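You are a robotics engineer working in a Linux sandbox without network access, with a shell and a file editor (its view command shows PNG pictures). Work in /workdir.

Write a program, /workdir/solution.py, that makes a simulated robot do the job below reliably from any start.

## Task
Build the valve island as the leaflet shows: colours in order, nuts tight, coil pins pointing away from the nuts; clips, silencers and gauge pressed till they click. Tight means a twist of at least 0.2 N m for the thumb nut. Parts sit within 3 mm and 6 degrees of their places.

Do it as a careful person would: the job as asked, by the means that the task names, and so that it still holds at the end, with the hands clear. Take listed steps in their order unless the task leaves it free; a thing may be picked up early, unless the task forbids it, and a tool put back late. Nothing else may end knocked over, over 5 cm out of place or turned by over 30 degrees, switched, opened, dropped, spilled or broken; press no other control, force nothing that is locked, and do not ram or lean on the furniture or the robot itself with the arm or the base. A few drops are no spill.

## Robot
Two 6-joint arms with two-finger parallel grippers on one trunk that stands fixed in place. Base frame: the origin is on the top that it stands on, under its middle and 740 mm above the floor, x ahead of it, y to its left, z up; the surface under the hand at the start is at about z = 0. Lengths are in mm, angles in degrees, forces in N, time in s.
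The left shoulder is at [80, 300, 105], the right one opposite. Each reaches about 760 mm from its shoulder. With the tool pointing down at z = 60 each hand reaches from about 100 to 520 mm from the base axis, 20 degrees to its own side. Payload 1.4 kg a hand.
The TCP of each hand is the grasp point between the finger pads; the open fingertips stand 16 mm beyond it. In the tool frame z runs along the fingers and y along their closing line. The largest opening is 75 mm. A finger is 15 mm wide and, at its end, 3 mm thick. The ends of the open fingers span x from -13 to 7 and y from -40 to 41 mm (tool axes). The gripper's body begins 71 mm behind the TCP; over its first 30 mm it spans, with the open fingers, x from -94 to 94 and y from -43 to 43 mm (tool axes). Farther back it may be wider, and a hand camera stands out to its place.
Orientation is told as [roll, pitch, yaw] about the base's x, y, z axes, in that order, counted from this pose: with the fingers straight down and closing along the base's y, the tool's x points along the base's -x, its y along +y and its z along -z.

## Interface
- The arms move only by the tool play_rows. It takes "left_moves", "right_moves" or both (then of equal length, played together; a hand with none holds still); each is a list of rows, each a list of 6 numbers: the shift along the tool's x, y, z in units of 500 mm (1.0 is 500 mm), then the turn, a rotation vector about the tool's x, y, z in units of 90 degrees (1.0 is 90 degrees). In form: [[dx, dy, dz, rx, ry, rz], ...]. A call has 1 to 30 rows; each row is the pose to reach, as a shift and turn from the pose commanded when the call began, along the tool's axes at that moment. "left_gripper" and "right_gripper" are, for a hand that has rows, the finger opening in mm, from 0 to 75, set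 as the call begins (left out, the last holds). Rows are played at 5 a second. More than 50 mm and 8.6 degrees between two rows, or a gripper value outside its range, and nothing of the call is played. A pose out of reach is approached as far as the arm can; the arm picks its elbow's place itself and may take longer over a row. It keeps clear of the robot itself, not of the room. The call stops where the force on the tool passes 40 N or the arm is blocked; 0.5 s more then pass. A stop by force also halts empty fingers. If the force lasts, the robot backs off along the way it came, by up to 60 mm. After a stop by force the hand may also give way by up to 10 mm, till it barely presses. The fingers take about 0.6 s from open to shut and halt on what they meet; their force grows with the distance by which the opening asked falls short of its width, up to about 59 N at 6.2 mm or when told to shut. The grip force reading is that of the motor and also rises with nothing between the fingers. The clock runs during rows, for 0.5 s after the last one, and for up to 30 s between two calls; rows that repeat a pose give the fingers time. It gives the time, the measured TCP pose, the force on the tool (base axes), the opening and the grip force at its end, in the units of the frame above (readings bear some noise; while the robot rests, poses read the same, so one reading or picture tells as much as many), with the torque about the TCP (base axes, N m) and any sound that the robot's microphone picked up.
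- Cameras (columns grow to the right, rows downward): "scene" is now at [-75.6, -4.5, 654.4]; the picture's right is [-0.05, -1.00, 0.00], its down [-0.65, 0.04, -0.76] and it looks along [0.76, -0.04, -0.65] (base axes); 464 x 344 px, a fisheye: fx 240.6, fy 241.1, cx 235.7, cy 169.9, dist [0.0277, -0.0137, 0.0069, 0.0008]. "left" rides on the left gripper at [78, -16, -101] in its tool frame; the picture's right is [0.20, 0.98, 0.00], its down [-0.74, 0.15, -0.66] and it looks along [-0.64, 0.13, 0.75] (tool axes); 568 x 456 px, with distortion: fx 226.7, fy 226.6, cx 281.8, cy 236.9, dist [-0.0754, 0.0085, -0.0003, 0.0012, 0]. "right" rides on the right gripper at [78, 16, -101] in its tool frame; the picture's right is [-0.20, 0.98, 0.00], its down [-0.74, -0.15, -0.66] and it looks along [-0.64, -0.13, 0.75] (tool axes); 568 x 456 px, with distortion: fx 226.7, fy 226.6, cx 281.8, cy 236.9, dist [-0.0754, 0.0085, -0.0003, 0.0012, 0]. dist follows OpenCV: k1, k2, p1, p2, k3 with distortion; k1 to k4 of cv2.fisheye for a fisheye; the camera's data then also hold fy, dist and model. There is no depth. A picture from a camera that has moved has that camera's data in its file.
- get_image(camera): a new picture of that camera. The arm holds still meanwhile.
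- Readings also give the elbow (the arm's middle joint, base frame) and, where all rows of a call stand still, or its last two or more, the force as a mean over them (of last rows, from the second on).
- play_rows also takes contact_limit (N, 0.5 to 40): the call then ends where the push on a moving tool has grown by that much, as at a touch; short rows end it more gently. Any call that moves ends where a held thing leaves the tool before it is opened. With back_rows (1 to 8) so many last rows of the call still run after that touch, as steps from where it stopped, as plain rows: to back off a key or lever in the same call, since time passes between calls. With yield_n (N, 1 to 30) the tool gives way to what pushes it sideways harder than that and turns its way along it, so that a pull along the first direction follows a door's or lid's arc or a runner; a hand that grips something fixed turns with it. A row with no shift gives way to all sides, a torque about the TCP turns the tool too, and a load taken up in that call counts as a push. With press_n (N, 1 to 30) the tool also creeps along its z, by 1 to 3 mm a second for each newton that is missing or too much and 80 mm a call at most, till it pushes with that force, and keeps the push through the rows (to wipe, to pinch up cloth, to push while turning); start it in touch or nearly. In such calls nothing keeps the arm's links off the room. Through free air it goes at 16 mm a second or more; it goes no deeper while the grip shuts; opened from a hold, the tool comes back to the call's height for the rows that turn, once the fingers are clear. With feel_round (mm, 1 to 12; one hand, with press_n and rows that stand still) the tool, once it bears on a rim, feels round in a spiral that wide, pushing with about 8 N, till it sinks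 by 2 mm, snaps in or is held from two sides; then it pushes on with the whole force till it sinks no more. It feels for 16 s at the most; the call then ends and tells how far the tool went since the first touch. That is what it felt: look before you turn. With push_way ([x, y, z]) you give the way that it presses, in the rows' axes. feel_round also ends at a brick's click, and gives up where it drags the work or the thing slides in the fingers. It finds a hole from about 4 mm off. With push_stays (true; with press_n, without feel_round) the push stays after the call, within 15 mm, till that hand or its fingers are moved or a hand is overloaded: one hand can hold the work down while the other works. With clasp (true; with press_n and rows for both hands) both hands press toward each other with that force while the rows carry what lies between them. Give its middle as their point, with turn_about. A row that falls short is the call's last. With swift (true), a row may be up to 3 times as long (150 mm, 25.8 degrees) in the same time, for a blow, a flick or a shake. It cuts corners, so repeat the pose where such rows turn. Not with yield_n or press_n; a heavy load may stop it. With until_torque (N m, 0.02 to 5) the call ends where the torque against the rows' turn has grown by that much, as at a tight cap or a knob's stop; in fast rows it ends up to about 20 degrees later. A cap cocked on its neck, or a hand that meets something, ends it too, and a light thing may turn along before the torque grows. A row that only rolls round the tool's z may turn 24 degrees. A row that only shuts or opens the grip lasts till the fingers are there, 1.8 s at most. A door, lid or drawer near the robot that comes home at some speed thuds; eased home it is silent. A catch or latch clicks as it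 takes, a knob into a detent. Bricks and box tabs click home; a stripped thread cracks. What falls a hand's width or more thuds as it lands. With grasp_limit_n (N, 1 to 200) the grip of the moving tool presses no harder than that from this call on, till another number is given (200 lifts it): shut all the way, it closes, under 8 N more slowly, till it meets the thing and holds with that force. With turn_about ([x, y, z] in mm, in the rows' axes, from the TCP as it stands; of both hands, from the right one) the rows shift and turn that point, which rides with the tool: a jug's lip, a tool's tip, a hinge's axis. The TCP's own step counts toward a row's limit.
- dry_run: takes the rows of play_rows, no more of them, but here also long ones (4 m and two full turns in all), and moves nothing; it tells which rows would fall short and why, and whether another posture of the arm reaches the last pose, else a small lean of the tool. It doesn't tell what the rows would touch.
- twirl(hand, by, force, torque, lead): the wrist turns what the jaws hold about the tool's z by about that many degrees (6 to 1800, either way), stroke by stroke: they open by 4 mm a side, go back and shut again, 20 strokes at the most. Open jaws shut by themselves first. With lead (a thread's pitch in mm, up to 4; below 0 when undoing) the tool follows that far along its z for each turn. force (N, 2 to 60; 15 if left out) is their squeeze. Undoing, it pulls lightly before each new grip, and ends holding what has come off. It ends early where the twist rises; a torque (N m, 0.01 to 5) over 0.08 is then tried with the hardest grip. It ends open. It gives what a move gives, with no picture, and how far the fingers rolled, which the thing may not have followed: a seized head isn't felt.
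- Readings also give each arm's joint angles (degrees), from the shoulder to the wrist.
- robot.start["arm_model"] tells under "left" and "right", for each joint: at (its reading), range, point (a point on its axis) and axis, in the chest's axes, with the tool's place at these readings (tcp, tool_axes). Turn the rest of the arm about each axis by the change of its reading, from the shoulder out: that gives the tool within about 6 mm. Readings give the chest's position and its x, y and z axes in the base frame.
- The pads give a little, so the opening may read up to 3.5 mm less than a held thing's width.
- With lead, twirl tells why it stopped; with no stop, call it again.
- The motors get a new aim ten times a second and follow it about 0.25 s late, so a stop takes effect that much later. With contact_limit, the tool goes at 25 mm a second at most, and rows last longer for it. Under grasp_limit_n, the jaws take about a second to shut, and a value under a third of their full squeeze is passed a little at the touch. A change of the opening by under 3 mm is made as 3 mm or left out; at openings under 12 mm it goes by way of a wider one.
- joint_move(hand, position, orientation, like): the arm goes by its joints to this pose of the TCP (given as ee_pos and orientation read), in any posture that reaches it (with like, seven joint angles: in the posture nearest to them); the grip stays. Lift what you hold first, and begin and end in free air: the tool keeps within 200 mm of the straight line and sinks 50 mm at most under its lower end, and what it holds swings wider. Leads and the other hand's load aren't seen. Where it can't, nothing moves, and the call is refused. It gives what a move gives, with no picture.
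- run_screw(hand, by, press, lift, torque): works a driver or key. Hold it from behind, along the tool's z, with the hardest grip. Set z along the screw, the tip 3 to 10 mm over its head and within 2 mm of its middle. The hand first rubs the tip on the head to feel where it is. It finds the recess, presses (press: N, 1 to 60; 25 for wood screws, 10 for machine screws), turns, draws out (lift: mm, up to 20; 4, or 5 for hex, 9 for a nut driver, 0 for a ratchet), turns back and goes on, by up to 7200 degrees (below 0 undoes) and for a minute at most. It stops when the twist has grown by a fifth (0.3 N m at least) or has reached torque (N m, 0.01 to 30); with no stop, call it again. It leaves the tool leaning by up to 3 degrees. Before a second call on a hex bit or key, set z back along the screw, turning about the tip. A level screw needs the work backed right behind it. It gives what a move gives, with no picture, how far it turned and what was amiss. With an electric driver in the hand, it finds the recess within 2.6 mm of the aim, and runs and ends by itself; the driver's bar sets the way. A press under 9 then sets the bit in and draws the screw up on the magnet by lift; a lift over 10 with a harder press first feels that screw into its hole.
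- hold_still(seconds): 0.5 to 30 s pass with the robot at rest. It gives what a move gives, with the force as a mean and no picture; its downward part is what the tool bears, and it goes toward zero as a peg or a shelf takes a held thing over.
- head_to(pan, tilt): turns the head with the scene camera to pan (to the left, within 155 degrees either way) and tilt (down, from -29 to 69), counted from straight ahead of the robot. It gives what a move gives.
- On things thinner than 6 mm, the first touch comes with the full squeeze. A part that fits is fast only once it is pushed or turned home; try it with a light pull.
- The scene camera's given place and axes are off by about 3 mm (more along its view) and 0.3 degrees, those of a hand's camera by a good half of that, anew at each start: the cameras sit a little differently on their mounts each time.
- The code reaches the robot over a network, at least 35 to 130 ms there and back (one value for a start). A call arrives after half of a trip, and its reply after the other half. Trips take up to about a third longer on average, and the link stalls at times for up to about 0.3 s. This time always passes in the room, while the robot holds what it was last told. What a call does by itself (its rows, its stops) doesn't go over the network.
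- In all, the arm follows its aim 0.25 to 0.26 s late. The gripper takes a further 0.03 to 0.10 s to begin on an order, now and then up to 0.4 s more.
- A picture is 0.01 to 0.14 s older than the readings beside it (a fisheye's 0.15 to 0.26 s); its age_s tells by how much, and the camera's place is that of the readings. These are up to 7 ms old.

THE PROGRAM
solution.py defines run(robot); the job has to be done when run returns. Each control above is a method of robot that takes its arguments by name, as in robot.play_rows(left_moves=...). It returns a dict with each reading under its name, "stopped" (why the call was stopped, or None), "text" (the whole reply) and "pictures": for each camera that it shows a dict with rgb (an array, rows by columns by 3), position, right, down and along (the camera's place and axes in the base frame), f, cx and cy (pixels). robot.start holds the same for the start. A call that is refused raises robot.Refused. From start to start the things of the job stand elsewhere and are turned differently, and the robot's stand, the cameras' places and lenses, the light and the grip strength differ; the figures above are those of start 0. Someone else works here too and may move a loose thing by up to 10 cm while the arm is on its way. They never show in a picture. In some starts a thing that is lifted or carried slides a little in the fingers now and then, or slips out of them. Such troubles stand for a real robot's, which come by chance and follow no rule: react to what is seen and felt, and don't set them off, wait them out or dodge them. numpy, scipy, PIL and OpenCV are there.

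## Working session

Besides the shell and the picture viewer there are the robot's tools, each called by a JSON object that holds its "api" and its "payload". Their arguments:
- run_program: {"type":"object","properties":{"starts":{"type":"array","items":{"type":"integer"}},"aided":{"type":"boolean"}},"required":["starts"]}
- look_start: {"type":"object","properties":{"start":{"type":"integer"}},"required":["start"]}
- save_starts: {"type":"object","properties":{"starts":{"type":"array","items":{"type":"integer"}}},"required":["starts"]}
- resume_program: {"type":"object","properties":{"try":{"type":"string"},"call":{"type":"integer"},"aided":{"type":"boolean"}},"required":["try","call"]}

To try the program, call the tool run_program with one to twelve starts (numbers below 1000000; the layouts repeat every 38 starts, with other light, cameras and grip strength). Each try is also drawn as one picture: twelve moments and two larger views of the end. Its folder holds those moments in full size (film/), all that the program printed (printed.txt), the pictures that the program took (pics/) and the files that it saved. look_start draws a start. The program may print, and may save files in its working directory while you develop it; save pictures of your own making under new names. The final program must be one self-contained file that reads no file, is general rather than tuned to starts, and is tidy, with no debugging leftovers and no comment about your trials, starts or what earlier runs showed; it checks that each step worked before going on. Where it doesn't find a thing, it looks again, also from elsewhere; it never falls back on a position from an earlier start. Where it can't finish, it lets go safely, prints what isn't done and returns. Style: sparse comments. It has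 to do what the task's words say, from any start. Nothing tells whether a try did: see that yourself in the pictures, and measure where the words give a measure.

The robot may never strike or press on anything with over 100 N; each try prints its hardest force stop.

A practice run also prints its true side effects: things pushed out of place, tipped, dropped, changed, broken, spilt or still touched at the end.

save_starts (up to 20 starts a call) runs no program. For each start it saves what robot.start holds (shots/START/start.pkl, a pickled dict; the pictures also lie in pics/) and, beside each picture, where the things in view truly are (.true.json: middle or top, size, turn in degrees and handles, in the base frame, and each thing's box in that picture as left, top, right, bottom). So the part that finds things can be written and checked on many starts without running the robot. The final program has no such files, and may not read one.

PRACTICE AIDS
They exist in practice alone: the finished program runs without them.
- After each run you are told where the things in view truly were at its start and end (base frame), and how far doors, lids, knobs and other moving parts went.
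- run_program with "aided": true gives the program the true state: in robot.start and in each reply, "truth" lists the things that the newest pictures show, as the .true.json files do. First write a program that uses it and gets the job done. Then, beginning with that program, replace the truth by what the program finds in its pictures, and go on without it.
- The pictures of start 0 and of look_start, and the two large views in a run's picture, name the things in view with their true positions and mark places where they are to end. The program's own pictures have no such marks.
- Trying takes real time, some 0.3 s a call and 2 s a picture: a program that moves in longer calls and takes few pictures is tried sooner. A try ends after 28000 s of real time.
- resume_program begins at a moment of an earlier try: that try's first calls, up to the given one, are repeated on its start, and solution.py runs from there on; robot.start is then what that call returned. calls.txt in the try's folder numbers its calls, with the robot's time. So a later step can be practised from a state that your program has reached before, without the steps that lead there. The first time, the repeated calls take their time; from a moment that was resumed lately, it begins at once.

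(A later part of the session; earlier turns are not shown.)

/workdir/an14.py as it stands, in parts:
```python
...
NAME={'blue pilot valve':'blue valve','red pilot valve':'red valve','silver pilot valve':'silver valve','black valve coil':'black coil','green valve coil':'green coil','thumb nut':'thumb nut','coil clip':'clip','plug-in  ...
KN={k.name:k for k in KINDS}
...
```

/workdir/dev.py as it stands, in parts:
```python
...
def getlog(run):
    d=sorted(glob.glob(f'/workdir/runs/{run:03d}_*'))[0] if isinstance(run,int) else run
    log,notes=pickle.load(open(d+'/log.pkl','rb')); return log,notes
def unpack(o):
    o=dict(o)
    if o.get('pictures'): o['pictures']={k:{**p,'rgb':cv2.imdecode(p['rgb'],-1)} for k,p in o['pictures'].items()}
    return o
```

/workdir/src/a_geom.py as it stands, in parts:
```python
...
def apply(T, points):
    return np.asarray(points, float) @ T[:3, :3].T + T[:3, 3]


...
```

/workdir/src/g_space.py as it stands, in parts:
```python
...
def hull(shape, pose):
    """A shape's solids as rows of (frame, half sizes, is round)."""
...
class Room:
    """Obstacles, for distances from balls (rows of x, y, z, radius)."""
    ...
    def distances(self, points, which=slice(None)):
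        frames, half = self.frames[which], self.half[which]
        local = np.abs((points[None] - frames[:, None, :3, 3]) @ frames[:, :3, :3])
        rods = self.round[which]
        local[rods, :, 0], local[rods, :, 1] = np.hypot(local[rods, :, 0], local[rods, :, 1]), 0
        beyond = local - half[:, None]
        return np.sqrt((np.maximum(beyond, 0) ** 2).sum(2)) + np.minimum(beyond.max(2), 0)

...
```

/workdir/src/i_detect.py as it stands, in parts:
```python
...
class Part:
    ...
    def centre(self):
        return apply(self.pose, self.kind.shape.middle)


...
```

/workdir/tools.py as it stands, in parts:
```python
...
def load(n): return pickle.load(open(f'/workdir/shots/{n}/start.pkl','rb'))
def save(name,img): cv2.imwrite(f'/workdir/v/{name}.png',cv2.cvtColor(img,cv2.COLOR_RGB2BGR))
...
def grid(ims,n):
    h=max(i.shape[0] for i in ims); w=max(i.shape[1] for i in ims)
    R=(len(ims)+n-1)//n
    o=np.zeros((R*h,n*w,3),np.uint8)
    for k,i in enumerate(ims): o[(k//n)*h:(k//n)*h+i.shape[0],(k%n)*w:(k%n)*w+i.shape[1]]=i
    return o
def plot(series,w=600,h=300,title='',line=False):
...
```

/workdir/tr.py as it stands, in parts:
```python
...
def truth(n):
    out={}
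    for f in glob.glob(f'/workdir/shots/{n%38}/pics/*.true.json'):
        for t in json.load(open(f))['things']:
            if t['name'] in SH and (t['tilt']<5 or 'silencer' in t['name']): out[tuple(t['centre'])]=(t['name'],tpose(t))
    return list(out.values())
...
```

```bash
cd /workdir && cat src/g_space.py src/h_arm.py
```

```text
# ---------------------------------------------------------------- clearances


def hull(shape, pose):
    """A shape's solids as rows of (frame, half sizes, is round)."""
    out = []
    for s in shape.blocks:
        low, high = s['corners'].min(0), s['corners'].max(0)
        if (high - low).min() > 0.5:
            out.append(slab(*zip(low, high), pose))
    for s in shape.rods:
        if s['length'] > 0.5:
            out.append(post(*apply(pose, [s['foot'], s['foot'] + s['axis'] * s['length']]), s['radius']))
    return out


def slab(x, y, z, T=np.eye(4)):
    spans = np.array([x, y, z], float)
    return T @ shift(spans.mean(1)), np.ptp(spans, axis=1) / 2, False


def post(a, b, radius):
    a, b = np.array([a, b], float)
    return shift((a + b) / 2) @ swing(EZ, b - a), np.array([radius, radius, norm(b - a) / 2]), True


class Room:
    """Obstacles, for distances from balls (rows of x, y, z, radius)."""

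    def __init__(self, solids):
        self.frames, self.half, self.round = (np.array(column) for column in zip(*solids))

    def distances(self, points, which=slice(None)):
        frames, half = self.frames[which], self.half[which]
        local = np.abs((points[None] - frames[:, None, :3, 3]) @ frames[:, :3, :3])
        rods = self.round[which]
        local[rods, :, 0], local[rods, :, 1] = np.hypot(local[rods, :, 0], local[rods, :, 1]), 0
        beyond = local - half[:, None]
        return np.sqrt((np.maximum(beyond, 0) ** 2).sum(2)) + np.minimum(beyond.max(2), 0)

    def clearance(self, groups, enough=15.0):
        least = enough
        for balls in groups:
            middle = balls[:, :3].mean(0)
            reach = (norm(balls[:, :3] - middle, axis=1) + balls[:, 3]).max()
            near = np.flatnonzero(self.distances(middle[None])[:, 0] < reach + least)
            if len(near):
                least = min(least, (self.distances(balls[:, :3], near) - balls[:, 3]).min())
        return least


def moved(T, balls):
    return np.c_[apply(T, balls[:, :3]), balls[:, 3]]


def beads(a, b, radius):
    count = int(norm(np.subtract(b, a)) / (0.7 * radius)) + 2
    return np.c_[np.linspace(a, b, count), np.full(count, radius)]


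def finger_skin(levels, step):
    """Points on a finger of the +y side, shut."""
    out = []
    for z in levels:
        back = np.interp(z, (-64, -34, TIP), (-92, -48, -6.6))
        thick = np.interp(z, (-54.5, -12.3, TIP), (25.2, 7.6, 2.85))
        xs = np.linspace(back, 6.3, int((6.3 - back) / step) + 2)
        out += [(x, y, z, 0) for x in xs for y in np.linspace(0, thick, int(thick / step / 1.5) + 2)]
    return np.array(out)


SKINS = finger_skin(np.linspace(TIP, -20, 10), 4.0), finger_skin(np.linspace(-26, -70, 7), 8.0)
PALM = np.concatenate([beads((x, -30, -86), (x, 30, -86), 18) for x in (-80, -56, -32, -8)])


def hand_balls(side, width):
    """Fingertips, finger roots, and the body with its camera, in the tool's axes."""
    groups = [np.concatenate([(skin + [0, width / 2, 0, 0]) * [1, s, 1, 1] for s in (-1, 1)]) for skin in SKINS]
    camera = (84, -17 * side, -108)
    return groups + [np.concatenate([PALM, beads((-44, 0, -125), (-44, 0, -166), 42), beads((0, 0, -125), camera, 14),
                                     [(*camera, 24)]])]


def arm_balls(frames):
    elbow, wrist, hand = (frames[k][:3, 3] for k in (2, 3, 4))
    bend = apply(frames[2], (-60, 0, 20))
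    return np.concatenate([beads(elbow, bend, 56), beads(bend, wrist, 42), beads(wrist, hand, 46),
                           beads(apply(frames[3], (35, 0, -30)), apply(frames[4], (45, 0, 0)), 38)])


def arm_solids(frames):
    return [post(frames[1][:3, 3], apply(frames[1], (0, 0, 320)), 55),
            post(*apply(frames[2], [(-45, 0, -50), (-60, 0, 290)]), 58),
            slab((-135, 110), (-65, 65), (-270, 15), frames[6])]


def arm_screens(side, frames, width):
    """Bodies that stand for an arm in pictures taken from elsewhere."""
    ends = [(apply(frames[1], (0, 0, -20)), apply(frames[1], (0, 0, 310)), 46),
            (*apply(frames[2], [(0, 0, -45), (-60, 0, 70)]), 60), (*apply(frames[2], [(-60, 0, 0), (-60, 0, 290)]), 44),
            (apply(frames[3], (20, 0, 40)), apply(frames[4], (20, 0, -20)), 70),
            (*apply(frames[6], [(-44, 0, -160), (-44, 0, -62)]), 72),
            (*apply(frames[6], [(-10, 0, -108), (112, -20 * side, -104)]), 30)]
    links = Shape([rod(a, norm(b - a), radius, DARK, unit(b - a)) for a, b, radius in ends], 60)
    return [(links, np.eye(4))] + [(finger_screen(round(width + d)), frames[6] @ shift(0, 0, 4)) for d in (-12, 0, 12)]


# ---------------------------------------------------------------- what the readings miss

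OFFSET, SAG, SLACK, MOUNT = np.split(np.arange(21), [6, 9, 15])
SCENE, PLACE = 42 + np.arange(6), 48 + np.arange(3)
SLACK_SPREAD = np.array([0.16, 0.09, 0.09, 0.13, 0.16, 0.16])


class Errors:
    """A Kalman filter: each arm's joint offsets, sag, slack and camera mount, the scene camera, the manifold."""

    def __init__(self):
        arm = np.r_[0.7, 0.7, 1.2, 2.0, 2.0, 2.0, 0.04, 0.08, 0.2, SLACK_SPREAD, 1.3, 1.3, 3.0, 0.2, 0.2, 0.2]
        self.x = np.zeros(51)
        self.P = np.diag(np.r_[arm, arm, 2.5, 2.5, 5, 0.3, 0.3, 0.3, 15, 15, 1.5] ** 2)

    def loosen(self, which, kept):
        """Slack changes as the joints move."""
        self.x[which] *= kept
        self.P[which] *= kept[:, None]
        self.P[:, which] *= kept
        self.P[which, which] += (1 - kept ** 2) * SLACK_SPREAD ** 2

    def expect(self, seen, which, spread):
        """How a pose seen(x) in a camera changes with the state, and its covariance."""
        H, base = np.zeros((6, len(self.x))), seen(self.x)
        for k in which:
            H[:, k] = gap(base, seen(self.x + 0.01 * (np.arange(len(self.x)) == k))) * 100
        spread = np.asarray(spread, float)
        return H, H @ self.P @ H.T + (np.diag(spread ** 2) if spread.ndim == 1 else spread)

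    def learn(self, H, before, step, after):
        gain = self.P @ H.T @ np.linalg.inv(before)
        self.x = self.x + gain @ step
        self.P = self.P - gain @ (before - after) @ gain.T


def weight_torques(frames):
    """What the arm's weight puts on shoulder, elbow and wrist, in N m."""
    out = np.array([f[:3, 3] @ frames[0][:3, 0] for f in frames]) / 100
    centres = np.array([(out[1] + out[2]) / 2, (out[2] + out[3]) / 2, 0.8 * out[4] + 0.2 * out[6]])
    masses = np.array([1.5, 1.0, 1.4])
    return np.array([masses[k:] @ (centres[k:] - out[k + 1]) for k in range(3)])


# ---------------------------------------------------------------- the arms

FRICTION = np.array([0.5, 1.27, 1.25, 1.42, 1.2, 1.0])
DROOP = np.array([0.0, 0.21, 0.1, 0.12, 0.0, 0.0])
STIFFNESS = np.radians([80, 80, 80, 10, 10, 10])
QUIET_SHAKE = np.array([1, 1, -1, 1, -1, -1])
ROW_UNITS = np.array([500, 500, 500, 90, 90, 90])


class Stopped(Exception):
    """A move ended early."""


class Arm:
    """Poses and joint angles here are the estimated true ones, except for `reading` and what is commanded."""

    def __init__(self, robot, name, errors):
        self.robot, self.name, self.errors = robot, name, errors
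        self.side, self.first = (1, 0) if name == 'left' else (-1, 21)
        self.reading, self.aim, self.trim = None, None, np.zeros(6)
        self.read(robot.start)
        self.opening = self.width
        self.mount = inv(chain(self.side, self.reading)[6]) @ View(robot.start['pictures'][name]).pose
        self.part, self.in_hand = None, None

    def read(self, reply):
        self.note(pose_from(reply[self.name + '_ee_pos'], reply[self.name + '_orientation']))
        self.width, self.reply = float(reply[self.name + '_width']), reply
        self.force = np.array(reply[self.name + '_force'], float)
        self.torque = np.array(reply[self.name + '_wrist_torque'], float)

    def note(self, T):
        q = solve_joints(self.side, T)
        if self.reading is not None:
            self.errors.loosen(self.first + SLACK, np.exp(-np.abs(q - self.reading).max() / np.full(6, 8.0)))
        self.reading = q

    def fault(self, q, x=None):
        x = (self.errors.x if x is None else x)[self.first:]
        sag = (x[SAG] + (0.06, 0.13, 0.15)) * weight_torques(chain(self.side, q))
        return x[OFFSET] + x[SLACK] + np.r_[0, sag, 0, 0]

    @property
    def q(self):
        return self.reading + self.fault(self.reading)

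    @property
    def tcp(self):
        return chain(self.side, self.q)[6]

    def camera(self, x):
        tcp = chain(self.side, self.reading + self.fault(self.reading, x))[6]
        return nudge(tcp @ self.mount, x[self.first + MOUNT])

    def picture(self):
        view = View(self.robot.get_image(camera=self.name)['pictures'][self.name])
        self.note(view.pose @ inv(self.mount))
        view.blind[322:] = 1
        view.camera, view.states, view.arm = self.camera, self.first + np.arange(21), self
        view.pose = self.camera(self.errors.x)
        return view

    def command(self, q):
        return q - self.fault(q - self.fault(q)) - DROOP + self.trim

    def jump(self, q):
        """Goes by the joints, which also tells where the command stands."""
        self.trim = np.zeros(6)
        T = chain(self.side, self.command(q))[6]
        reply = self.robot.joint_move(hand=self.name, position=T[:3, 3].tolist(), orientation=orientation_of(T))
        self.aim = None if reply['stopped'] else T
        self.read(reply)

    def play(self, commands, grip=None, **options):
        """Plays joint commands, five a second."""
        poses = [chain(self.side, self.reading)[6] if self.aim is None else self.aim]
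        known = self.aim is not None
        for q in commands:
            step = gap(poses[-1], chain(self.side, q)[6])
            count = int(max(norm(step[:3]) / 49, norm(step[3:]) / 8.4)) + 1
            poses += [nudge(poses[-1], step * k / count) for k in range(1, count + 1)]
        if grip is not None:
            self.opening = options[self.name + '_gripper'] = float(np.clip(grip, 0, 75))
        for k in range(0, len(poses) - 1, 30):
            rows = [(gap(poses[k], T) / ROW_UNITS).tolist() for T in poses[k + 1:k + 31]]
            reply = self.robot.play_rows(**{self.name + '_moves': rows}, **options)
            self.read(reply)
            if reply['stopped'] or any('out of reach' in key for key in reply):
                self.aim = None
                raise Stopped(reply['stopped'] or 'out of reach')
        self.aim = poses[-1] if known else None

    def line(self, T, q=None):
        """Joint angles along a straight line to T."""
        A = self.tcp if q is None else chain(self.side, q)[6]
        step = gap(A, T)
        count = int(max(norm(step[:3]) / 10, norm(step[3:]) / 4)) + 1
        return [solve_joints(self.side, nudge(A, step * k / count)) for k in range(count + 1)]

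    def paced(self, path, speed):
        """A path as rows that start and stop gently."""
        poses = [chain(self.side, q)[6] for q in path]
        steps = np.array([gap(a, b) for a, b in zip(poses, poses[1:])])
        way = np.r_[0, np.cumsum(np.maximum(norm(steps[:, :3], axis=1) / 44, norm(steps[:, 3:], axis=1) / 7.5) + 1e-6)]
        count = int(way[-1] / speed + 2.3)
        pace = np.minimum(np.minimum(np.arange(count) + 0.6, count - 0.65 - np.arange(count)) / 1.4, 1)
        at = np.cumsum(pace) / pace.sum() * way[-1]
        return list(np.array([np.interp(at, way, column) for column in np.array(path).T]).T)

    def led(self, rows):
        """Commands that run ahead of each joint by its friction."""
        out, lead, last = [], np.zeros(6), self.q
        for q in rows:
            lead = np.clip(lead + (q - last) * 8, -1, 1)
            out.append(self.command(q) + lead * FRICTION)
            last = q
        return out

    def shaken(self, q, sizes=(1.5, 1.25, 1.0, 0.75)):
        """A dying shake of the joints, which frees them and hardly moves the TCP."""
        centre = self.command(q)
        return [centre + (-1) ** k * size * FRICTION * QUIET_SHAKE for k, size in enumerate(sizes) for _ in 'ab'] + [centre]

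    def follow(self, *paths, speed=1.0, grip=None, settle=False):
        rows = [q for path in paths for q in self.paced(path, speed)]
        self.play(self.led(rows) + (self.shaken(rows[-1]) if settle else []), grip)
        if settle:
            self.trim = np.clip(self.trim + 0.7 * (rows[-1] - self.q), -1.5, 1.5)

    def settle(self, T, within, tries=3):
        q = solve_joints(self.side, T)
        for _ in range(tries):
            off = gap(self.tcp, T)
            if norm(off[:3]) < within and norm(off[3:]) < 1.2:
                break
            self.play(self.shaken(q))
            self.trim = np.clip(self.trim + 0.7 * (q - self.q), -1.5, 1.5)

    def give(self, q, force, torque=(0, 0, 0), point=(0, 0, 0)):
        """How far to command beyond q for a push (base axes) at a point of the tool."""
        frames = chain(self.side, q)
        torque = np.array(torque) + np.cross(frames[6][:3, :3] @ point, force) / 1000
        return jacobian(frames).T @ np.r_[np.degrees(force) / 1000, torque] / STIFFNESS

    def grip(self, width, rows=3):
        self.play([self.command(self.q)] * rows, width)
```

```bash
cd /workdir && cat src/i_detect.py; cat build.py rec.py dev.py tools.py tr.py an14.py mock0.py
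```

```text
# ---------------------------------------------------------------- finding loose parts

# paint, share, mean tone and its deviations, once the mat has been brought to its usual colour
TONES = np.array([
    (MAT, 1.0, 2.72, -0.325, -0.22, 0.10, 0.025, 0.02), (MAT, 0.15, 2.52, -0.31, -0.22, 0.10, 0.04, 0.03),
    (STEEL, 0.8, 2.90, -0.11, -0.115, 0.12, 0.035, 0.03), (STEEL, 0.2, 2.60, -0.15, -0.14, 0.15, 0.06, 0.04),
    (DARK, 0.6, 2.30, -0.12, -0.10, 0.15, 0.06, 0.04), (DARK, 0.4, 2.10, -0.24, -0.18, 0.15, 0.08, 0.06),
    (RED, 1.0, 2.55, 0.55, -0.18, 0.20, 0.20, 0.05), (BLUE, 1.0, 2.55, -0.48, 0.28, 0.20, 0.06, 0.12),
    (GREEN, 0.85, 2.54, -0.70, -0.45, 0.18, 0.10, 0.055), (GREEN, 0.15, 2.75, -0.50, -0.34, 0.08, 0.06, 0.04),
    (YELLOW, 0.5, 2.85, 0.02, -1.00, 0.07, 0.05, 0.28), (YELLOW, 0.35, 2.58, -0.05, -0.95, 0.10, 0.07, 0.28),
    (YELLOW, 0.15, 3.02, -0.08, -0.35, 0.06, 0.04, 0.20), (BRASS, 0.45, 2.70, 0.04, -0.65, 0.08, 0.04, 0.10),
    (BRASS, 0.4, 2.45, -0.10, -0.63, 0.09, 0.07, 0.12), (BRASS, 0.15, 2.93, -0.04, -0.40, 0.09, 0.05, 0.20),
    (WHITE, 0.55, 2.98, -0.10, -0.11, 0.10, 0.035, 0.03), (WHITE, 0.45, 2.65, -0.16, -0.15, 0.13, 0.05, 0.04),
    (MIRROR, 0.6, 2.57, -0.30, -0.22, 0.10, 0.05, 0.035), (MIRROR, 0.4, 2.70, -0.13, -0.13, 0.25, 0.06, 0.05),
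    (HOLE, 1.0, 2.05, -0.25, -0.30, 0.20, 0.40, 0.30)], np.float32)
GRAIN = 2.0


def paint_gains(tones):
    """For each paint, how much better it explains a pixel than bare mat does, from -1 to 1."""
    squares = (((tones[..., None, :] - TONES[:, 2:5]) / TONES[:, 5:]) ** 2).sum(-1)
    odds = TONES[:, 1] / TONES[:, 5:].prod(1) / (1 + squares / 6) ** 4.5
    odds = odds @ (TONES[:, :1] == np.arange(len(PAINT))).astype(np.float32)
    fitness = np.log(0.05 + odds / odds.max(-1, keepdims=True))
    return (fitness - fitness[..., :1]) / 3


def patch_points(centre, ray, rows, columns):
    right = unit(np.cross(ray, EZ + 1e-4 * EX))
    down = np.cross(ray, right)
    i, j = np.mgrid[-rows:rows + 1, -columns:columns + 1] * GRAIN
    return centre + i[..., None] * down + j[..., None] * right


@functools.lru_cache(maxsize=None)
def template(kind, rest, yaw, slope, distance):
    """The paints of a part seen from the -x side: which they are, and a mask for each."""
    pose, ray = rz(yaw) @ kind.rests[rest], ry(slope)[:3, 0]
    centre, half = apply(pose, kind.shape.middle), int(kind.shape.radius * 1.1 / GRAIN) + 1
    eye = centre - distance * ray
    points = patch_points(centre, ray, half, half)
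    paint = cast([(kind.shape, pose)], eye, unit(points.reshape(-1, 3) - eye))[1].reshape(points.shape[:2])
    a, b = (int(half - np.abs(k - half).max()) for k in np.nonzero(paint))
    paint = paint[a:len(paint) - a, b:len(paint) - b]
    paints = np.unique(paint[paint > 0])
    return paints, (paint[..., None] == paints).astype(np.float32), centre


class Part:
    def __init__(self, kind, rest, pose, quality=1.0, distance=0.0):
        self.kind, self.rest, self.pose, self.quality, self.distance = kind, rest, pose, quality, distance

    @property
    def body(self):
        return self.kind.shape, self.pose

    @property
    def centre(self):
        return apply(self.pose, self.kind.shape.middle)


def lying_spread(kind, pose, along, up, tilt, yaw):
    """Covariance, in its own axes, of a part that lies on the bench."""
    back = inv(pose)[:3, :3]
    A = np.zeros((6, 6))
    A[:3, :3] = A[3:, 3:] = back
    A[:3, 3:] = np.radians(np.cross(kind.shape.middle, back.T).T)
    return A @ np.diag(np.array([along, along, up, tilt, tilt, yaw], float) ** 2) @ A.T


class Finder:
    """Explains what isn't mat in a view by parts. screens: bodies that are known and may hide things."""

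    def __init__(self, view, screens, bounds, reach):
        self.view, self.screens, self.eye = view, screens, view.pose[:3, 3]
        self.rgb = (view.rgb * (PAINT[MAT] / mat_colour(view))).astype(np.float32)
        grid = np.stack(np.meshgrid(*(np.arange(1, n, 3) for n in view.size)), -1)
        spots = view.at_height(grid, 0.0)
        clear = ((spots[:, :2] > bounds[:, 0] + 8) & (spots[:, :2] < bounds[:, 1] - 8)).all(1)
        clear &= norm(spots - self.eye, axis=1) < reach
        clear[clear] = cast(screens, self.eye, unit(spots[clear] - self.eye))[2] < 0
        clear = cv2.resize(clear.reshape(grid.shape[:2]).astype(np.uint8), None, fx=3, fy=3, interpolation=0)
        clear = np.pad(clear, (0, 3), 'edge')[:view.size[1], :view.size[0]]
        self.clear = cv2.erode(clear, np.ones((5, 5) if view.fisheye else (9, 9))) * (view.blind == 0)
        self.clear[self.rgb.max(2) < 4] = 0
        off = tone(cv2.GaussianBlur(self.rgb, None, 0.6)) - tone(PAINT[MAT])
        self.odd = ((norm(off[..., 1:], axis=2) > 0.12) | (off[..., 0] < -0.36)).astype(np.uint8)

    def sees(self, part):
        """The share of a part that would be in plain sight."""
        pixels = self.view.pixels(apply(part.pose, part.kind.shape.rims[::4, 0]))
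        return float((self.view.inside(pixels) & (nearest(self.clear, pixels) > 0)).mean())

    def parts(self, kinds, near=None, within=np.inf, any_way=False):
        found, free = [], self.clear.copy()
        count, labels = cv2.connectedComponents(cv2.dilate(self.odd * free, np.ones((3, 3))))
        for label in range(1, count):
            blob = (labels == label).astype(np.uint8)
            for _ in range(4):
                pixels = np.argwhere(cv2.erode(blob * self.odd * free, np.ones((2, 2))))[:, ::-1]
                if len(pixels) < 4:
                    break
                spots = self.view.at_height(pixels[::len(pixels) // 200 + 1], 12.0)
                area = len(pixels) * (norm(spots.mean(0) - self.eye) / self.view.focus[0]) ** 2
                if area < 50 or (near is not None and norm(spots[:, :2] - near[:2], axis=1).min() > within):
                    break
                part = self.explain(spots, blob, free, kinds, any_way)
                if part is None:
                    break
                found.append(part)
                free *= 1 - self.cover(part)
        return found

    def cover(self, part):
        mask = np.zeros_like(self.clear)
        for solid in part.kind.shape.solids:
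            outline = self.view.pixels(apply(part.pose, solid['spots']))
            cv2.fillConvexPoly(mask, cv2.convexHull(np.rint(outline).astype(np.int32)), 1)
        return cv2.dilate(mask, np.ones((3, 3) if self.view.fisheye else (7, 7)))

    def explain(self, spots, blob, free, kinds, any_way):
        centre = np.median(spots, 0)
        ray, distance = unit(centre - self.eye), norm(centre - self.eye)
        half = int(min(norm(spots - centre, axis=1).max() + 62, 150) / GRAIN)
        points = patch_points(centre, ray, half, half)
        pixels = self.view.pixels(points)
        known = self.view.inside(pixels, 1) & (nearest(free, pixels) > 0)
        gains = paint_gains(tone(sample(self.rgb, pixels))) * known[..., None]
        own = nearest(cv2.dilate(blob, np.ones((5, 5))), pixels) > 0
        gains = np.where(own[..., None], gains, np.minimum(gains, 0.1)).astype(np.float32)
        amounts = np.maximum(gains[own], 0).sum(0)
        kinds = [k for k in kinds if amounts[k.paint] > 0.2 * amounts.max()]
        angles = int(round(angle(ray, ray * (1, 1, 0)) / 10)) * 10, 200 if distance < 270 else 380 if distance < 550 else 800
        best = None
        for unusual in (False, True):
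            guesses = [g for kind in kinds for rest in range(len(kind.rests)) if (rest >= kind.usual) == unusual
                       for g in self.match(kind, rest, gains, points, bearing(ray), angles)]
            for _, kind, rest, pose in sorted(guesses, key=lambda g: -g[0])[:5]:
                worth, part = self.judge(kind, rest, pose, gains, points, known)
                worth *= 0.9 if unusual else 1.0
                if best is None or worth > best[0]:
                    best = worth, part
            if not any_way and (self.view.fisheye or best and best[1].quality > 0.55):
                break
        return best[1] if best and best[0] > 12 and best[1].quality > 0.2 else None

    def match(self, kind, rest, gains, points, heading, angles):
        found = []
        for yaw in kind.yaws(rest, 20):
            paints, masks, centre = template(kind, rest, yaw, *angles)
            scores = cv2.matchTemplate(np.ascontiguousarray(gains[..., paints[:4]]),
                                       np.ascontiguousarray(masks[..., :4]), cv2.TM_CCORR)
            _, score, _, (j, i) = cv2.minMaxLoc(scores)
            way = points[i + len(masks) // 2, j + masks.shape[1] // 2] - self.eye
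            spot = self.eye + way * (centre[2] - self.eye[2]) / min(way[2], -1.0)
            found.append((score, yaw, shift(spot[0], spot[1]) @ rz(heading + yaw) @ kind.rests[rest]))
        found.sort(key=lambda f: -f[0])
        other = [f for f in found if abs(wrap(f[1] - found[0][1])) > 60]
        return [(score, kind, rest, pose) for score, _, pose in found[:1] + other[:2]]

    def judge(self, kind, rest, pose, gains, points, known):
        reaches = (2, 1.5, 1.5) if self.view.fisheye else (6, 4, 3, 2)
        fit = Fit(self.view, kind.shape, pose, lying_spread(kind, pose, 6, 1.5, 0.5, 12), self.screens, reaches)
        paint = cast([(kind.shape, fit.pose)], self.eye, unit(points.reshape(-1, 3) - self.eye))[1]
        cells = np.flatnonzero(paint)
        score = gains.reshape(len(paint), -1)[cells, paint[cells]].sum()
        telling = paint[cells] != MIRROR
        shown = known.ravel()[cells][telling].sum()
        quality = min(score / (shown + 0.25 * (telling.sum() - shown) + 1), 1.0) * np.sqrt(fit.score)
        part = Part(kind, rest, fit.pose, quality, norm(fit.pose[:3, 3] - self.eye))
        return score * (0.5 + 0.5 * fit.score), part
import sys,glob
args=sys.argv[1:]
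files=sorted(glob.glob('/workdir/src/[a-z]_*.py'))
text=''.join(open(f).read() for f in files)
for a in args: text+='\n\n'+open(a).read()
compile(text,'solution.py','exec')
open('/workdir/solution.py','w').write(text); print(len(text.splitlines()),'lines')


import pickle as _pk, traceback as _tb, time as _time
NOTES = []
class _Rec:
    def __init__(s, robot):
        s._r, s.log, s.Refused = robot, [], robot.Refused
        s.start = robot.start; s.log.append(('start', {}, s._pack(robot.start)))
    def _pack(s, o):
        o = dict(o)
        if o.get('pictures'): o['pictures'] = {k: {**p, 'rgb': cv2.imencode('.png', np.asarray(p['rgb']))[1]} for k, p in o['pictures'].items()}
        return o
    def __getattr__(s, name):
        f = getattr(s._r, name)
        def call(**k):
            try: o = f(**k)
            except s.Refused as e:
                s.log.append((name, k, {'refused': str(e)})); raise
            s.log.append((name, k, s._pack(o))); return o
        return call
def note(*a): NOTES.append((len(_REC.log),) + a)
_run = run
def run(robot):
    global _REC
    _REC = _Rec(robot); t = _time.time()
    try: _run(_REC)
    except Exception: _tb.print_exc(); print(_tb.format_exc()[-1500:])
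    finally:
        _pk.dump((_REC.log, NOTES), open('log.pkl', 'wb'))
        print('calls', len(_REC.log), 'real %.0f cpu %.0f' % (_time.time() - t, _time.process_time()))
import glob, sys
from tools import *
for f in sorted(glob.glob('/workdir/src/[a-y]_*.py')): exec(compile(open(f).read(),f,'exec'))
np.set_printoptions(precision=2,suppress=True,linewidth=200)
def draw(view,items,k=3,margin=15,flip=True,crop=True,rgb=None):
    """items: (shape,pose,others) or Fit"""
    im=up(np.clip(view.rgb if rgb is None else rgb,0,255).astype(np.uint8),k); allp=[]
    for it in items:
        if isinstance(it,Fit):
            if not hasattr(it,'edges'): continue
            px=view.pixels(apply(it.pose,it.edges.points)); g=it.good
        else:
            e=Edges(view,*it); px=e.pixels; g=np.ones(len(px))*.7
        allp.append(px)
        for p,q in zip(px,g): cv2.circle(im,tuple(np.rint(((p+.5)*k-.5)*4).astype(int)),4,(0,255,255) if q>.5 else (255,0,255),-1,cv2.LINE_AA,2)
    if crop and allp and len(np.concatenate(allp)):
        p=np.concatenate(allp); a=np.maximum(p.min(0)-margin,0)*k; b=(p.max(0)+margin)*k
        im=im[int(a[1]):int(b[1]),int(a[0]):int(b[0])]
    return np.ascontiguousarray(im[::-1,::-1] if flip and not view.fisheye else im)
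def bundle(make,par,views,poses,spread,fixed=(),reaches=(6,5,4,3,3,2,2,2),others=None,sig=3.):
    """fit shape parameters and one pose per view"""
    names=[k for k in par if k not in fixed]; par=dict(par); p0=dict(par); poses=list(poses); guess=list(poses); n=len(names)
    for reach in reaches:
        sh=make(par); shs=[make({**par,k:par[k]+1e-3}) for k in names]
        rows=[]
        for i,v in enumerate(views):
            ot=others[i] if others else ()
            poses[i]=Fit(v,sh,guess[i],spread,ot,(reach,),start=poses[i]).pose
            e=Edges(v,sh,poses[i],ot); off,tr=e.match(v,e.pixels,reach); eye=apply(inv(poses[i]),v.pose[:3,3])
            J=np.zeros((len(off),n+6*len(views)))
            for j,s in enumerate(shs):
                pts=s.outline(eye)[0]
                if len(pts)==len(sh.outline(eye)[0]): J[:,j]=((v.pixels(apply(poses[i],pts[e.ids]))-e.pixels)*e.normals).sum(1)*1e3
            for j,d in enumerate(np.eye(6)): J[:,n+6*i+j]=((v.pixels(apply(nudge(poses[i],.01*d),e.points))-e.pixels)*e.normals).sum(1)*100
            rows.append((J,off,tr*e.weight))
        J,off,w0=[np.concatenate(x) for x in zip(*rows)]
        J[np.abs(J).max(1)>60]=0
        pr=np.r_[np.full(n,1/sig**2),np.tile(1/np.array(spread,float)**2,len(views))]
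        dr=np.r_[[par[k]-p0[k] for k in names],np.concatenate([gap(g,p) for g,p in zip(guess,poses)])]
        st=np.zeros(J.shape[1])
        for width in np.linspace(reach,max(reach/3,.7),6):
            w=w0/(1+((off-J@st)/width)**2)**2/.25
            H=J.T@(w[:,None]*J)+np.diag(pr); st=np.linalg.solve(H,J.T@(w*off)-pr*dr)
        for j,k in enumerate(names): par[k]+=st[j]
        poses=[nudge(p,st[n+6*i:n+6*i+6]) for i,p in enumerate(poses)]
    sd=np.sqrt(np.diag(np.linalg.inv(H)))
    print('  '.join(f'{k}={par[k]:.2f}({sd[j]:.2f})' for j,k in enumerate(names)),'| med',np.median(np.abs(off-J@st)[w0>.3]).round(2))
    return par,poses
def gba(items,par,sig,reaches=(6,5,4,3,3,2,2,2),show=True):
    """items: list of (view, fn(par)->(shape,pose), names of parameters that matter, keep(points)->mask)"""
    names=list(par); par=dict(par); p0=dict(par)
    for reach in reaches:
        rows=[]
        for v,fn,use,keep in items:
            sh,T=fn(par); e=Edges(v,sh,T); off,tr=e.match(v,e.pixels,reach); J=np.zeros((len(off),len(names)))
            n0=len(sh.outline(np.ones(3))[0])
            for k in use:
                s2,T2=fn({**par,k:par[k]+1e-3}); pts=s2.outline(apply(inv(T2),v.pose[:3,3]))[0]
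                if len(pts)==n0: J[:,names.index(k)]=((v.pixels(apply(T2,pts[e.ids]))-e.pixels)*e.normals).sum(1)*1e3
            rows.append((J,off,tr*e.weight*(keep(e) if keep else 1)))
        J,off,w0=[np.concatenate(x) for x in zip(*rows)]
        pr=np.array([1/sig(k)**2 for k in names]); dr=np.array([par[k]-p0[k] for k in names]); st=np.zeros(len(names))
        for width in np.linspace(reach,max(reach/3,.7),6):
            w=w0/(1+((off-J@st)/width)**2)**2/.25
            H=J.T@(w[:,None]*J)+np.diag(pr); st=np.linalg.solve(H,J.T@(w*off)-pr*dr)
        for j,k in enumerate(names): par[k]+=st[j]
    sd=np.sqrt(np.diag(np.linalg.inv(H)))
    if show: print('  '.join(f'{k}={par[k]:.2f}({sd[j]:.2f})' for j,k in enumerate(names) if k[0]!='_'),'| med',np.median(np.abs(off-J@st)[w0>.3]).round(2))
    return par
def getlog(run):
    d=sorted(glob.glob(f'/workdir/runs/{run:03d}_*'))[0] if isinstance(run,int) else run
    log,notes=pickle.load(open(d+'/log.pkl','rb')); return log,notes
def unpack(o):
    o=dict(o)
    if o.get('pictures'): o['pictures']={k:{**p,'rgb':cv2.imdecode(p['rgb'],-1)} for k,p in o['pictures'].items()}
    return o
import pickle, json, numpy as np, cv2
def load(n): return pickle.load(open(f'/workdir/shots/{n}/start.pkl','rb'))
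def save(name,img): cv2.imwrite(f'/workdir/v/{name}.png',cv2.cvtColor(img,cv2.COLOR_RGB2BGR))
def up(img,k): return cv2.resize(img,None,fx=k,fy=k,interpolation=cv2.INTER_CUBIC)
def grid(ims,n):
    h=max(i.shape[0] for i in ims); w=max(i.shape[1] for i in ims)
    R=(len(ims)+n-1)//n
    o=np.zeros((R*h,n*w,3),np.uint8)
    for k,i in enumerate(ims): o[(k//n)*h:(k//n)*h+i.shape[0],(k%n)*w:(k%n)*w+i.shape[1]]=i
    return o
def plot(series,w=600,h=300,title='',line=False):
    im=np.full((h,w,3),255,np.uint8)
    xs=np.concatenate([np.asarray(s[0],float) for s in series]); ys=np.concatenate([np.asarray(s[1],float) for s in series])
    x0,x1,y0,y1=xs.min(),xs.max()+1e-9,ys.min(),ys.max()+1e-9
    f=lambda x,y:(int(45+(x-x0)/(x1-x0)*(w-55)),int(h-20-(y-y0)/(y1-y0)*(h-40)))
    for t in np.linspace(0,1,5):
        x=x0+t*(x1-x0); y=y0+t*(y1-y0)
        cv2.line(im,f(x,y0),f(x,y1),(225,)*3); cv2.line(im,f(x0,y),f(x1,y),(225,)*3)
        cv2.putText(im,'%.3g'%x,(f(x,y0)[0]-20,h-5),0,.35,(0,0,0)); cv2.putText(im,'%.3g'%y,(2,f(x0,y)[1]),0,.35,(0,0,0))
    cols=[(200,0,0),(0,0,220),(0,150,0),(200,120,0),(150,0,150),(0,150,150)]
    for k,s in enumerate(series):
        pts=[f(x,y) for x,y in zip(s[0],s[1])]
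        for p in pts: cv2.circle(im,p,2,cols[k%6],-1)
        if line: cv2.polylines(im,[np.array(pts)],False,cols[k%6])
    cv2.putText(im,title,(50,12),0,.45,(0,0,0))
    return im
from dev import *
SH={'blue pilot valve':valve_shape(BLUE),'red pilot valve':valve_shape(RED),'silver pilot valve':valve_shape(STEEL),'black valve coil':coil_shape(DARK),'green valve coil':coil_shape(GREEN),'thumb nut':NUT,'coil clip':CLIP,'plug-in silencer':SILENCER,'pressure gauge':GAUGE}
def tpose(t):
    c=t['centre']; n=t['name']
    if 'silencer' in n: return shift(c)@rz(t['yaw'])@rx(91)@shift(0,0,-23.5)
    return shift(c[0],c[1])@rz(t['yaw'])@shift(-7 if 'valve coil' in n else 0,0)
def truth(n):
    out={}
    for f in glob.glob(f'/workdir/shots/{n%38}/pics/*.true.json'):
        for t in json.load(open(f))['things']:
            if t['name'] in SH and (t['tilt']<5 or 'silencer' in t['name']): out[tuple(t['centre'])]=(t['name'],tpose(t))
    return list(out.values())
def handviews():
    data=pickle.load(open('/workdir/cal.pkl','rb'))
    for d,rows in data.items():
        log,notes=getlog('/workdir/'+d); n=int(d.split('start')[1]); cal=[x for x in notes if x[1]=='cal']
        for r,x in zip(rows,cal):
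            if r['score']<.8: continue
            v=View(unpack(log[x[0]-1][2])['pictures'][r['h']]); v.blind[322:]=1
            M=r['M'].copy(); M[2,3]=0; v.pose=M@r['camM']; v.M=M; v.tcp=v.pose@inv(r['mount']); v.hand=[(finger_screen(75.),v.tcp)]; v.n=n; v.h=r['h']
            yield v
from tr import *
import time
NAME={'blue pilot valve':'blue valve','red pilot valve':'red valve','silver pilot valve':'silver valve','black valve coil':'black coil','green valve coil':'green coil','thumb nut':'thumb nut','coil clip':'clip','plug-in silencer':'silencer','pressure gauge':'gauge'}
KN={k.name:k for k in KINDS}
def check(F,found,n,tol):
    T=[Part(KN[NAME[a]],0,P) for a,P in truth(n)]; miss=[];extra=list(found);errs=[]
    for t in T:
        m=[p for p in found if norm(p.centre[:2]-t.centre[:2])<tol and p.kind is t.kind]
        if m:
            if m[0] in extra: extra.remove(m[0])
            d=m[0].pose@inv(t.pose); dy=abs(turn_of(d)[2]) if not t.kind.turned else angle(m[0].pose[:3,2],t.pose[:3,2])
            errs.append((norm(m[0].centre[:2]-t.centre[:2]),dy,m[0].quality,m[0].rest,t.kind.name))
        elif F.sees(t)>.6: miss.append(f'{t.kind.name}{t.centre[:2].round()}')
    extra=[p for p in extra if not(p.kind.name in('gauge','silencer') and p.quality>.45 and all(norm(p.centre[:2]-t.centre[:2])>25 for t in T))]
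    return miss,extra,errs
if __name__=='__main__':
  Ms=pickle.load(open('man38.pkl','rb')); E=[]; t0=time.time(); ims=[]
  for n in range(38):
    s=load(n); v=View(s['pictures']['scene']); M=Ms[n]; sc=[(MANIFOLD,M),(LEAFLET,find_leaflet(v,M).pose),(RAIL,M@shift(116,-280)),(STAND,np.eye(4))]
    for h,side in (('left',1),('right',-1)): sc+=arm_screens(side,chain(side,solve_joints(side,pose_from(s[h+'_ee_pos'],s[h+'_orientation']))),75)
    t=time.time(); F=Finder(v,sc,find_mat([v]),2000); found=F.parts(KINDS); t=time.time()-t
    miss,extra,errs=check(F,found,n,18); E+=errs
    if miss or extra: print(n,'%.1fs'%t,len(found),'miss',miss,'extra',[f'{p.kind.name}{p.centre[:2].round()}{p.quality:.2f}' for p in extra])
    if n<4: ims.append(draw(v,[p.body for p in found],2,crop=False,rgb=v.rgb*(.55+.45*F.clear[...,None])))
  for k in KINDS:
    e=np.array([x[:3] for x in E if x[4]==k.name]); print(k.name,len(e),'pos',np.percentile(e[:,0],[50,95]),'yaw>20',(e[:,1]>20).sum(),'q',np.percentile(e[:,2],[0,10,50])) if len(e) else 0
  save('a',grid(ims,2)); print(time.time()-t0)
import sys,pickle,numpy as np
g={}; exec(compile(open('/workdir/solution.py').read(),'solution.py','exec'),g); globals().update({k:v for k,v in g.items() if k[0]!='_'})
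class Mock:
    class Refused(Exception): pass
    def __init__(s,n):
        s.start=pickle.load(open(f'/workdir/shots/{n}/start.pkl','rb')); s.o=dict(s.start); s.t=0
        s.aim={h:pose_from(s.o[h+'_ee_pos'],s.o[h+'_orientation']) for h in ('left','right')}
    def out(s):
        for h,T in s.aim.items(): s.o[h+'_ee_pos']=T[:3,3].tolist(); s.o[h+'_orientation']=orientation_of(T)
        s.o['time']=s.t; return dict(s.o)
    def joint_move(s,hand,position,orientation,like=None): s.aim[hand]=pose_from(position,orientation); s.t+=1.2; return s.out()
    def play_rows(s,**k):
        for h in ('left','right'):
            rows=k.get(h+'_moves')
            if rows:
                assert 1<=len(rows)<=30,len(rows)
                Ts=[s.aim[h]]+[nudge(s.aim[h],np.array(r)*[500,500,500,90,90,90]) for r in rows]; m=3 if k.get('swift') else 1
                for a,b in zip(Ts,Ts[1:]):
                    d=gap(a,b); assert norm(d[:3])<50*m and norm(d[3:])<8.6*m,d
                    assert leeway(solve_joints(1 if h=='left' else -1,b))>-2
                s.aim[h]=Ts[-1]; n=len(rows)
        s.t+=n/5+.6; return s.out()
    def __getattr__(s,name): return lambda **k:s.out()
import os; os.chdir('/tmp')
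for n in sys.argv[1:]:
    m=Mock(int(n)); run(m); print('time',m.t)
```

View /workdir/start0/pics/000_scene.png

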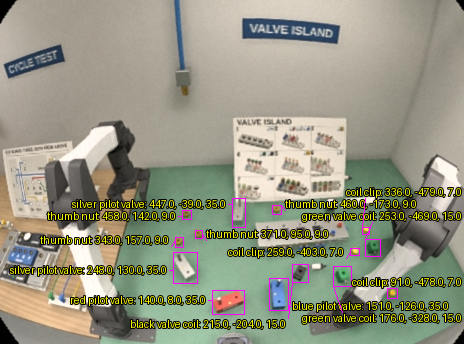

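```bash
cd /workdir && cat x1.py; ls runs runs/008_*1 | head -60; ls v | head -50
```

```text
class A0:
    def __init__(s,robot,name):
        s.r,s.name,s.side=robot,name,1 if name=='left' else -1; s.read(robot.start); s.aim=None
    def read(s,o):
        s.pose=pose_from(o[s.name+'_ee_pos'],o[s.name+'_orientation']); s.q=solve_joints(s.side,s.pose)
    def jm(s,q):
        T=chain(s.side,q)[6]; o=s.r.joint_move(hand=s.name,position=T[:3,3].tolist(),orientation=orientation_of(T)); s.aim=T; s.read(o)
    def rows(s,qs):
        Ts=[chain(s.side,q)[6] for q in qs]; rows=[(gap(s.aim,T)/[500,500,500,90,90,90]).tolist() for T in Ts]; s.aim=Ts[-1]; return rows
    def line(s,q):
        q0=solve_joints(s.side,s.aim)
        for n in range(1,31):
            qs=[q0+(q-q0)*k/n for k in range(n+1)]; Ts=[chain(s.side,x)[6] for x in qs]
            g=np.array([gap(a,b) for a,b in zip(Ts,Ts[1:])])
            if norm(g[:,:3],axis=1).max()<45 and norm(g[:,3:],axis=1).max()<8: break
        return qs[1:]
def run(robot):
    L,R=A0(robot,'left'),A0(robot,'right'); rng=np.random.default_rng(1)
    M=find_manifold(View(robot.start['pictures']['scene'])).pose
    def both(qs,tag):
        q0=[L.q,R.q]
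        o=robot.play_rows(left_moves=L.rows(qs),right_moves=R.rows(qs)); L.read(o); R.read(o); note(tag,np.array(qs),q0,[L.q,R.q],o['stopped'])
    home=solve_joints(1,shift(360,300,150)@ry(-15)@DOWN)
    L.jm(home); R.jm(home)
    band=np.array([.45,1.35,1.25,1.2,1.1,1.0]); sg=np.array([1,1,-1,1,-1,-1])
    for name,amps in (('d8',np.linspace(1.6,.7,8)),('d12',np.linspace(2,.5,12)),('s4',np.repeat(np.linspace(1.6,.7,5),2))):
        for i in range(4):
            both([home+rng.choice([-1,1],6)*2]*2,'off')
            s=(-1.)**np.arange(len(amps)) if name[0]=='d' else (-1.)**(np.arange(len(amps))//2)
            both([home+a*k*band*sg for a,k in zip(amps,s)]+[home],name)
    both([home-3*sg]*2,'off')
    for d in (1,-1):
        for k in range(1,15): both([home+d*sg*(-1.5+.35*k)],'creep')
    for i in range(6):
        d=(-1)**(i//3); both([home-d*3*sg]*2,'off'); both([home+d*sg*x for x in (-1.5,-.5,.4,1.2)],'appr')
    park=np.array([0,-10,85,70,0,0.]); L.jm(park); R.jm(park)
    for pan in (25,-25): robot.head_to(pan=pan,tilt=60); robot.get_image(camera='scene'); note('scene',M)
    for arm in (L,R):
        n=0
        for t in range(4000):
            P=shift(M[0,3]+rng.uniform(-150,30),M[1,3]+rng.uniform(-190,190),rng.uniform(125,210))
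            if abs(P[1,3]-300*arm.side)>430 or P[1,3]<M[1,3]-250: continue
            T=P@rz(rng.uniform(-100,100))@ry(rng.uniform(-45,5))@rx(rng.uniform(-20,20))@DOWN
            q=solve_joints(arm.side,T)
            if leeway(q)<8 or q[1]<-15 or q[2]<25 or not -75<q[0]*arm.side<40: continue
            if apply(T,[-94,0,-70])[0]>M[0,3]+150 or apply(T,[-94,0,-70])[1]<M[1,3]-400: continue
            cam=apply(T,[78,-16*arm.side,-101]); along=T[:3,:3]@[-.64,.13*arm.side,.75]
            if angle(M[:3,3]-cam,T[:3,:3]@[-.3,0,.95])>33: continue
            if n==0: arm.jm(q)
            else:
                qs=arm.line(q)
                if min(chain(arm.side,x)[6][2,3] for x in qs)<120 or max(chain(arm.side,x)[6][0,3] for x in qs)>M[0,3]+50 or len(qs)>24: continue
                o=robot.play_rows(**{arm.name+'_moves':arm.rows(qs+[q])}); arm.read(o)
                if o['stopped']: print(o['stopped']); break
            robot.get_image(camera=arm.name); note('cal',arm.name,arm.q,q,M)
            if n%3==0:
                for d in (1,-1):
                    o=robot.play_rows(**{arm.name+'_moves':arm.rows([q+d*2*sg]*2)}); arm.read(o)
                    robot.get_image(camera=arm.name); note('cal',arm.name,arm.q,q+d*2*sg,M)
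            n+=1
            if n==14: break
        arm.jm(park)
runs:
003_start2
004_start2
005_start2
006_start2
007_start1
007_start21
007_start25
007_start3
007_start5
007_start7
008_start1
008_start21
008_start3
008_start7

runs/008_start1:
calls.txt
film
film.png
log.pkl
pics
printed.txt
solution.py

runs/008_start21:
calls.txt
film
film.png
log.pkl
pics
printed.txt
solution.py
a.png
b.png
```

```bash
cd /workdir && cat > an15.py <<'E'
from an14 import *
Ms=pickle.load(open('man38.pkl','rb'))
P=[];gaps=[]
for n in range(38):
    T=[Part(KN[NAME[a]],0,p) for a,p in truth(n)]
    for t in T:
        o=[s for u in T if u is not t for s in hull(*u.body)]
        g=Room(o).distances(apply(t.pose,t.kind.shape.rims[:,0])).min()
        P.append((*t.centre[:2],*(t.centre[:2]-Ms[n][:2,3]),g))
P=np.array(P); print(len(P),P.min(0),P.max(0),np.percentile(P[:,4],[0,1,5,20,50]))
a=plot([(-P[:,1],P[:,0])],800,450,'base'); b=plot([(-P[:,3],P[:,2])],800,450,'manifold')
log,notes=getlog('/workdir/runs/008_start1'); ims=[]
for x in notes:
    if x[1]=='scene': ims.append(up(unpack(log[x[0]-1][2])['pictures']['scene']['rgb'],1.7))
save('a',grid([a,b]+ims,2))
E
python an15.py
```

```text
606 [   2.96 -748.   -299.11 -507.64   18.39] [645.   663.   296.24 502.82 276.62] [18.39 21.46 25.74 39.96 59.29]
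```

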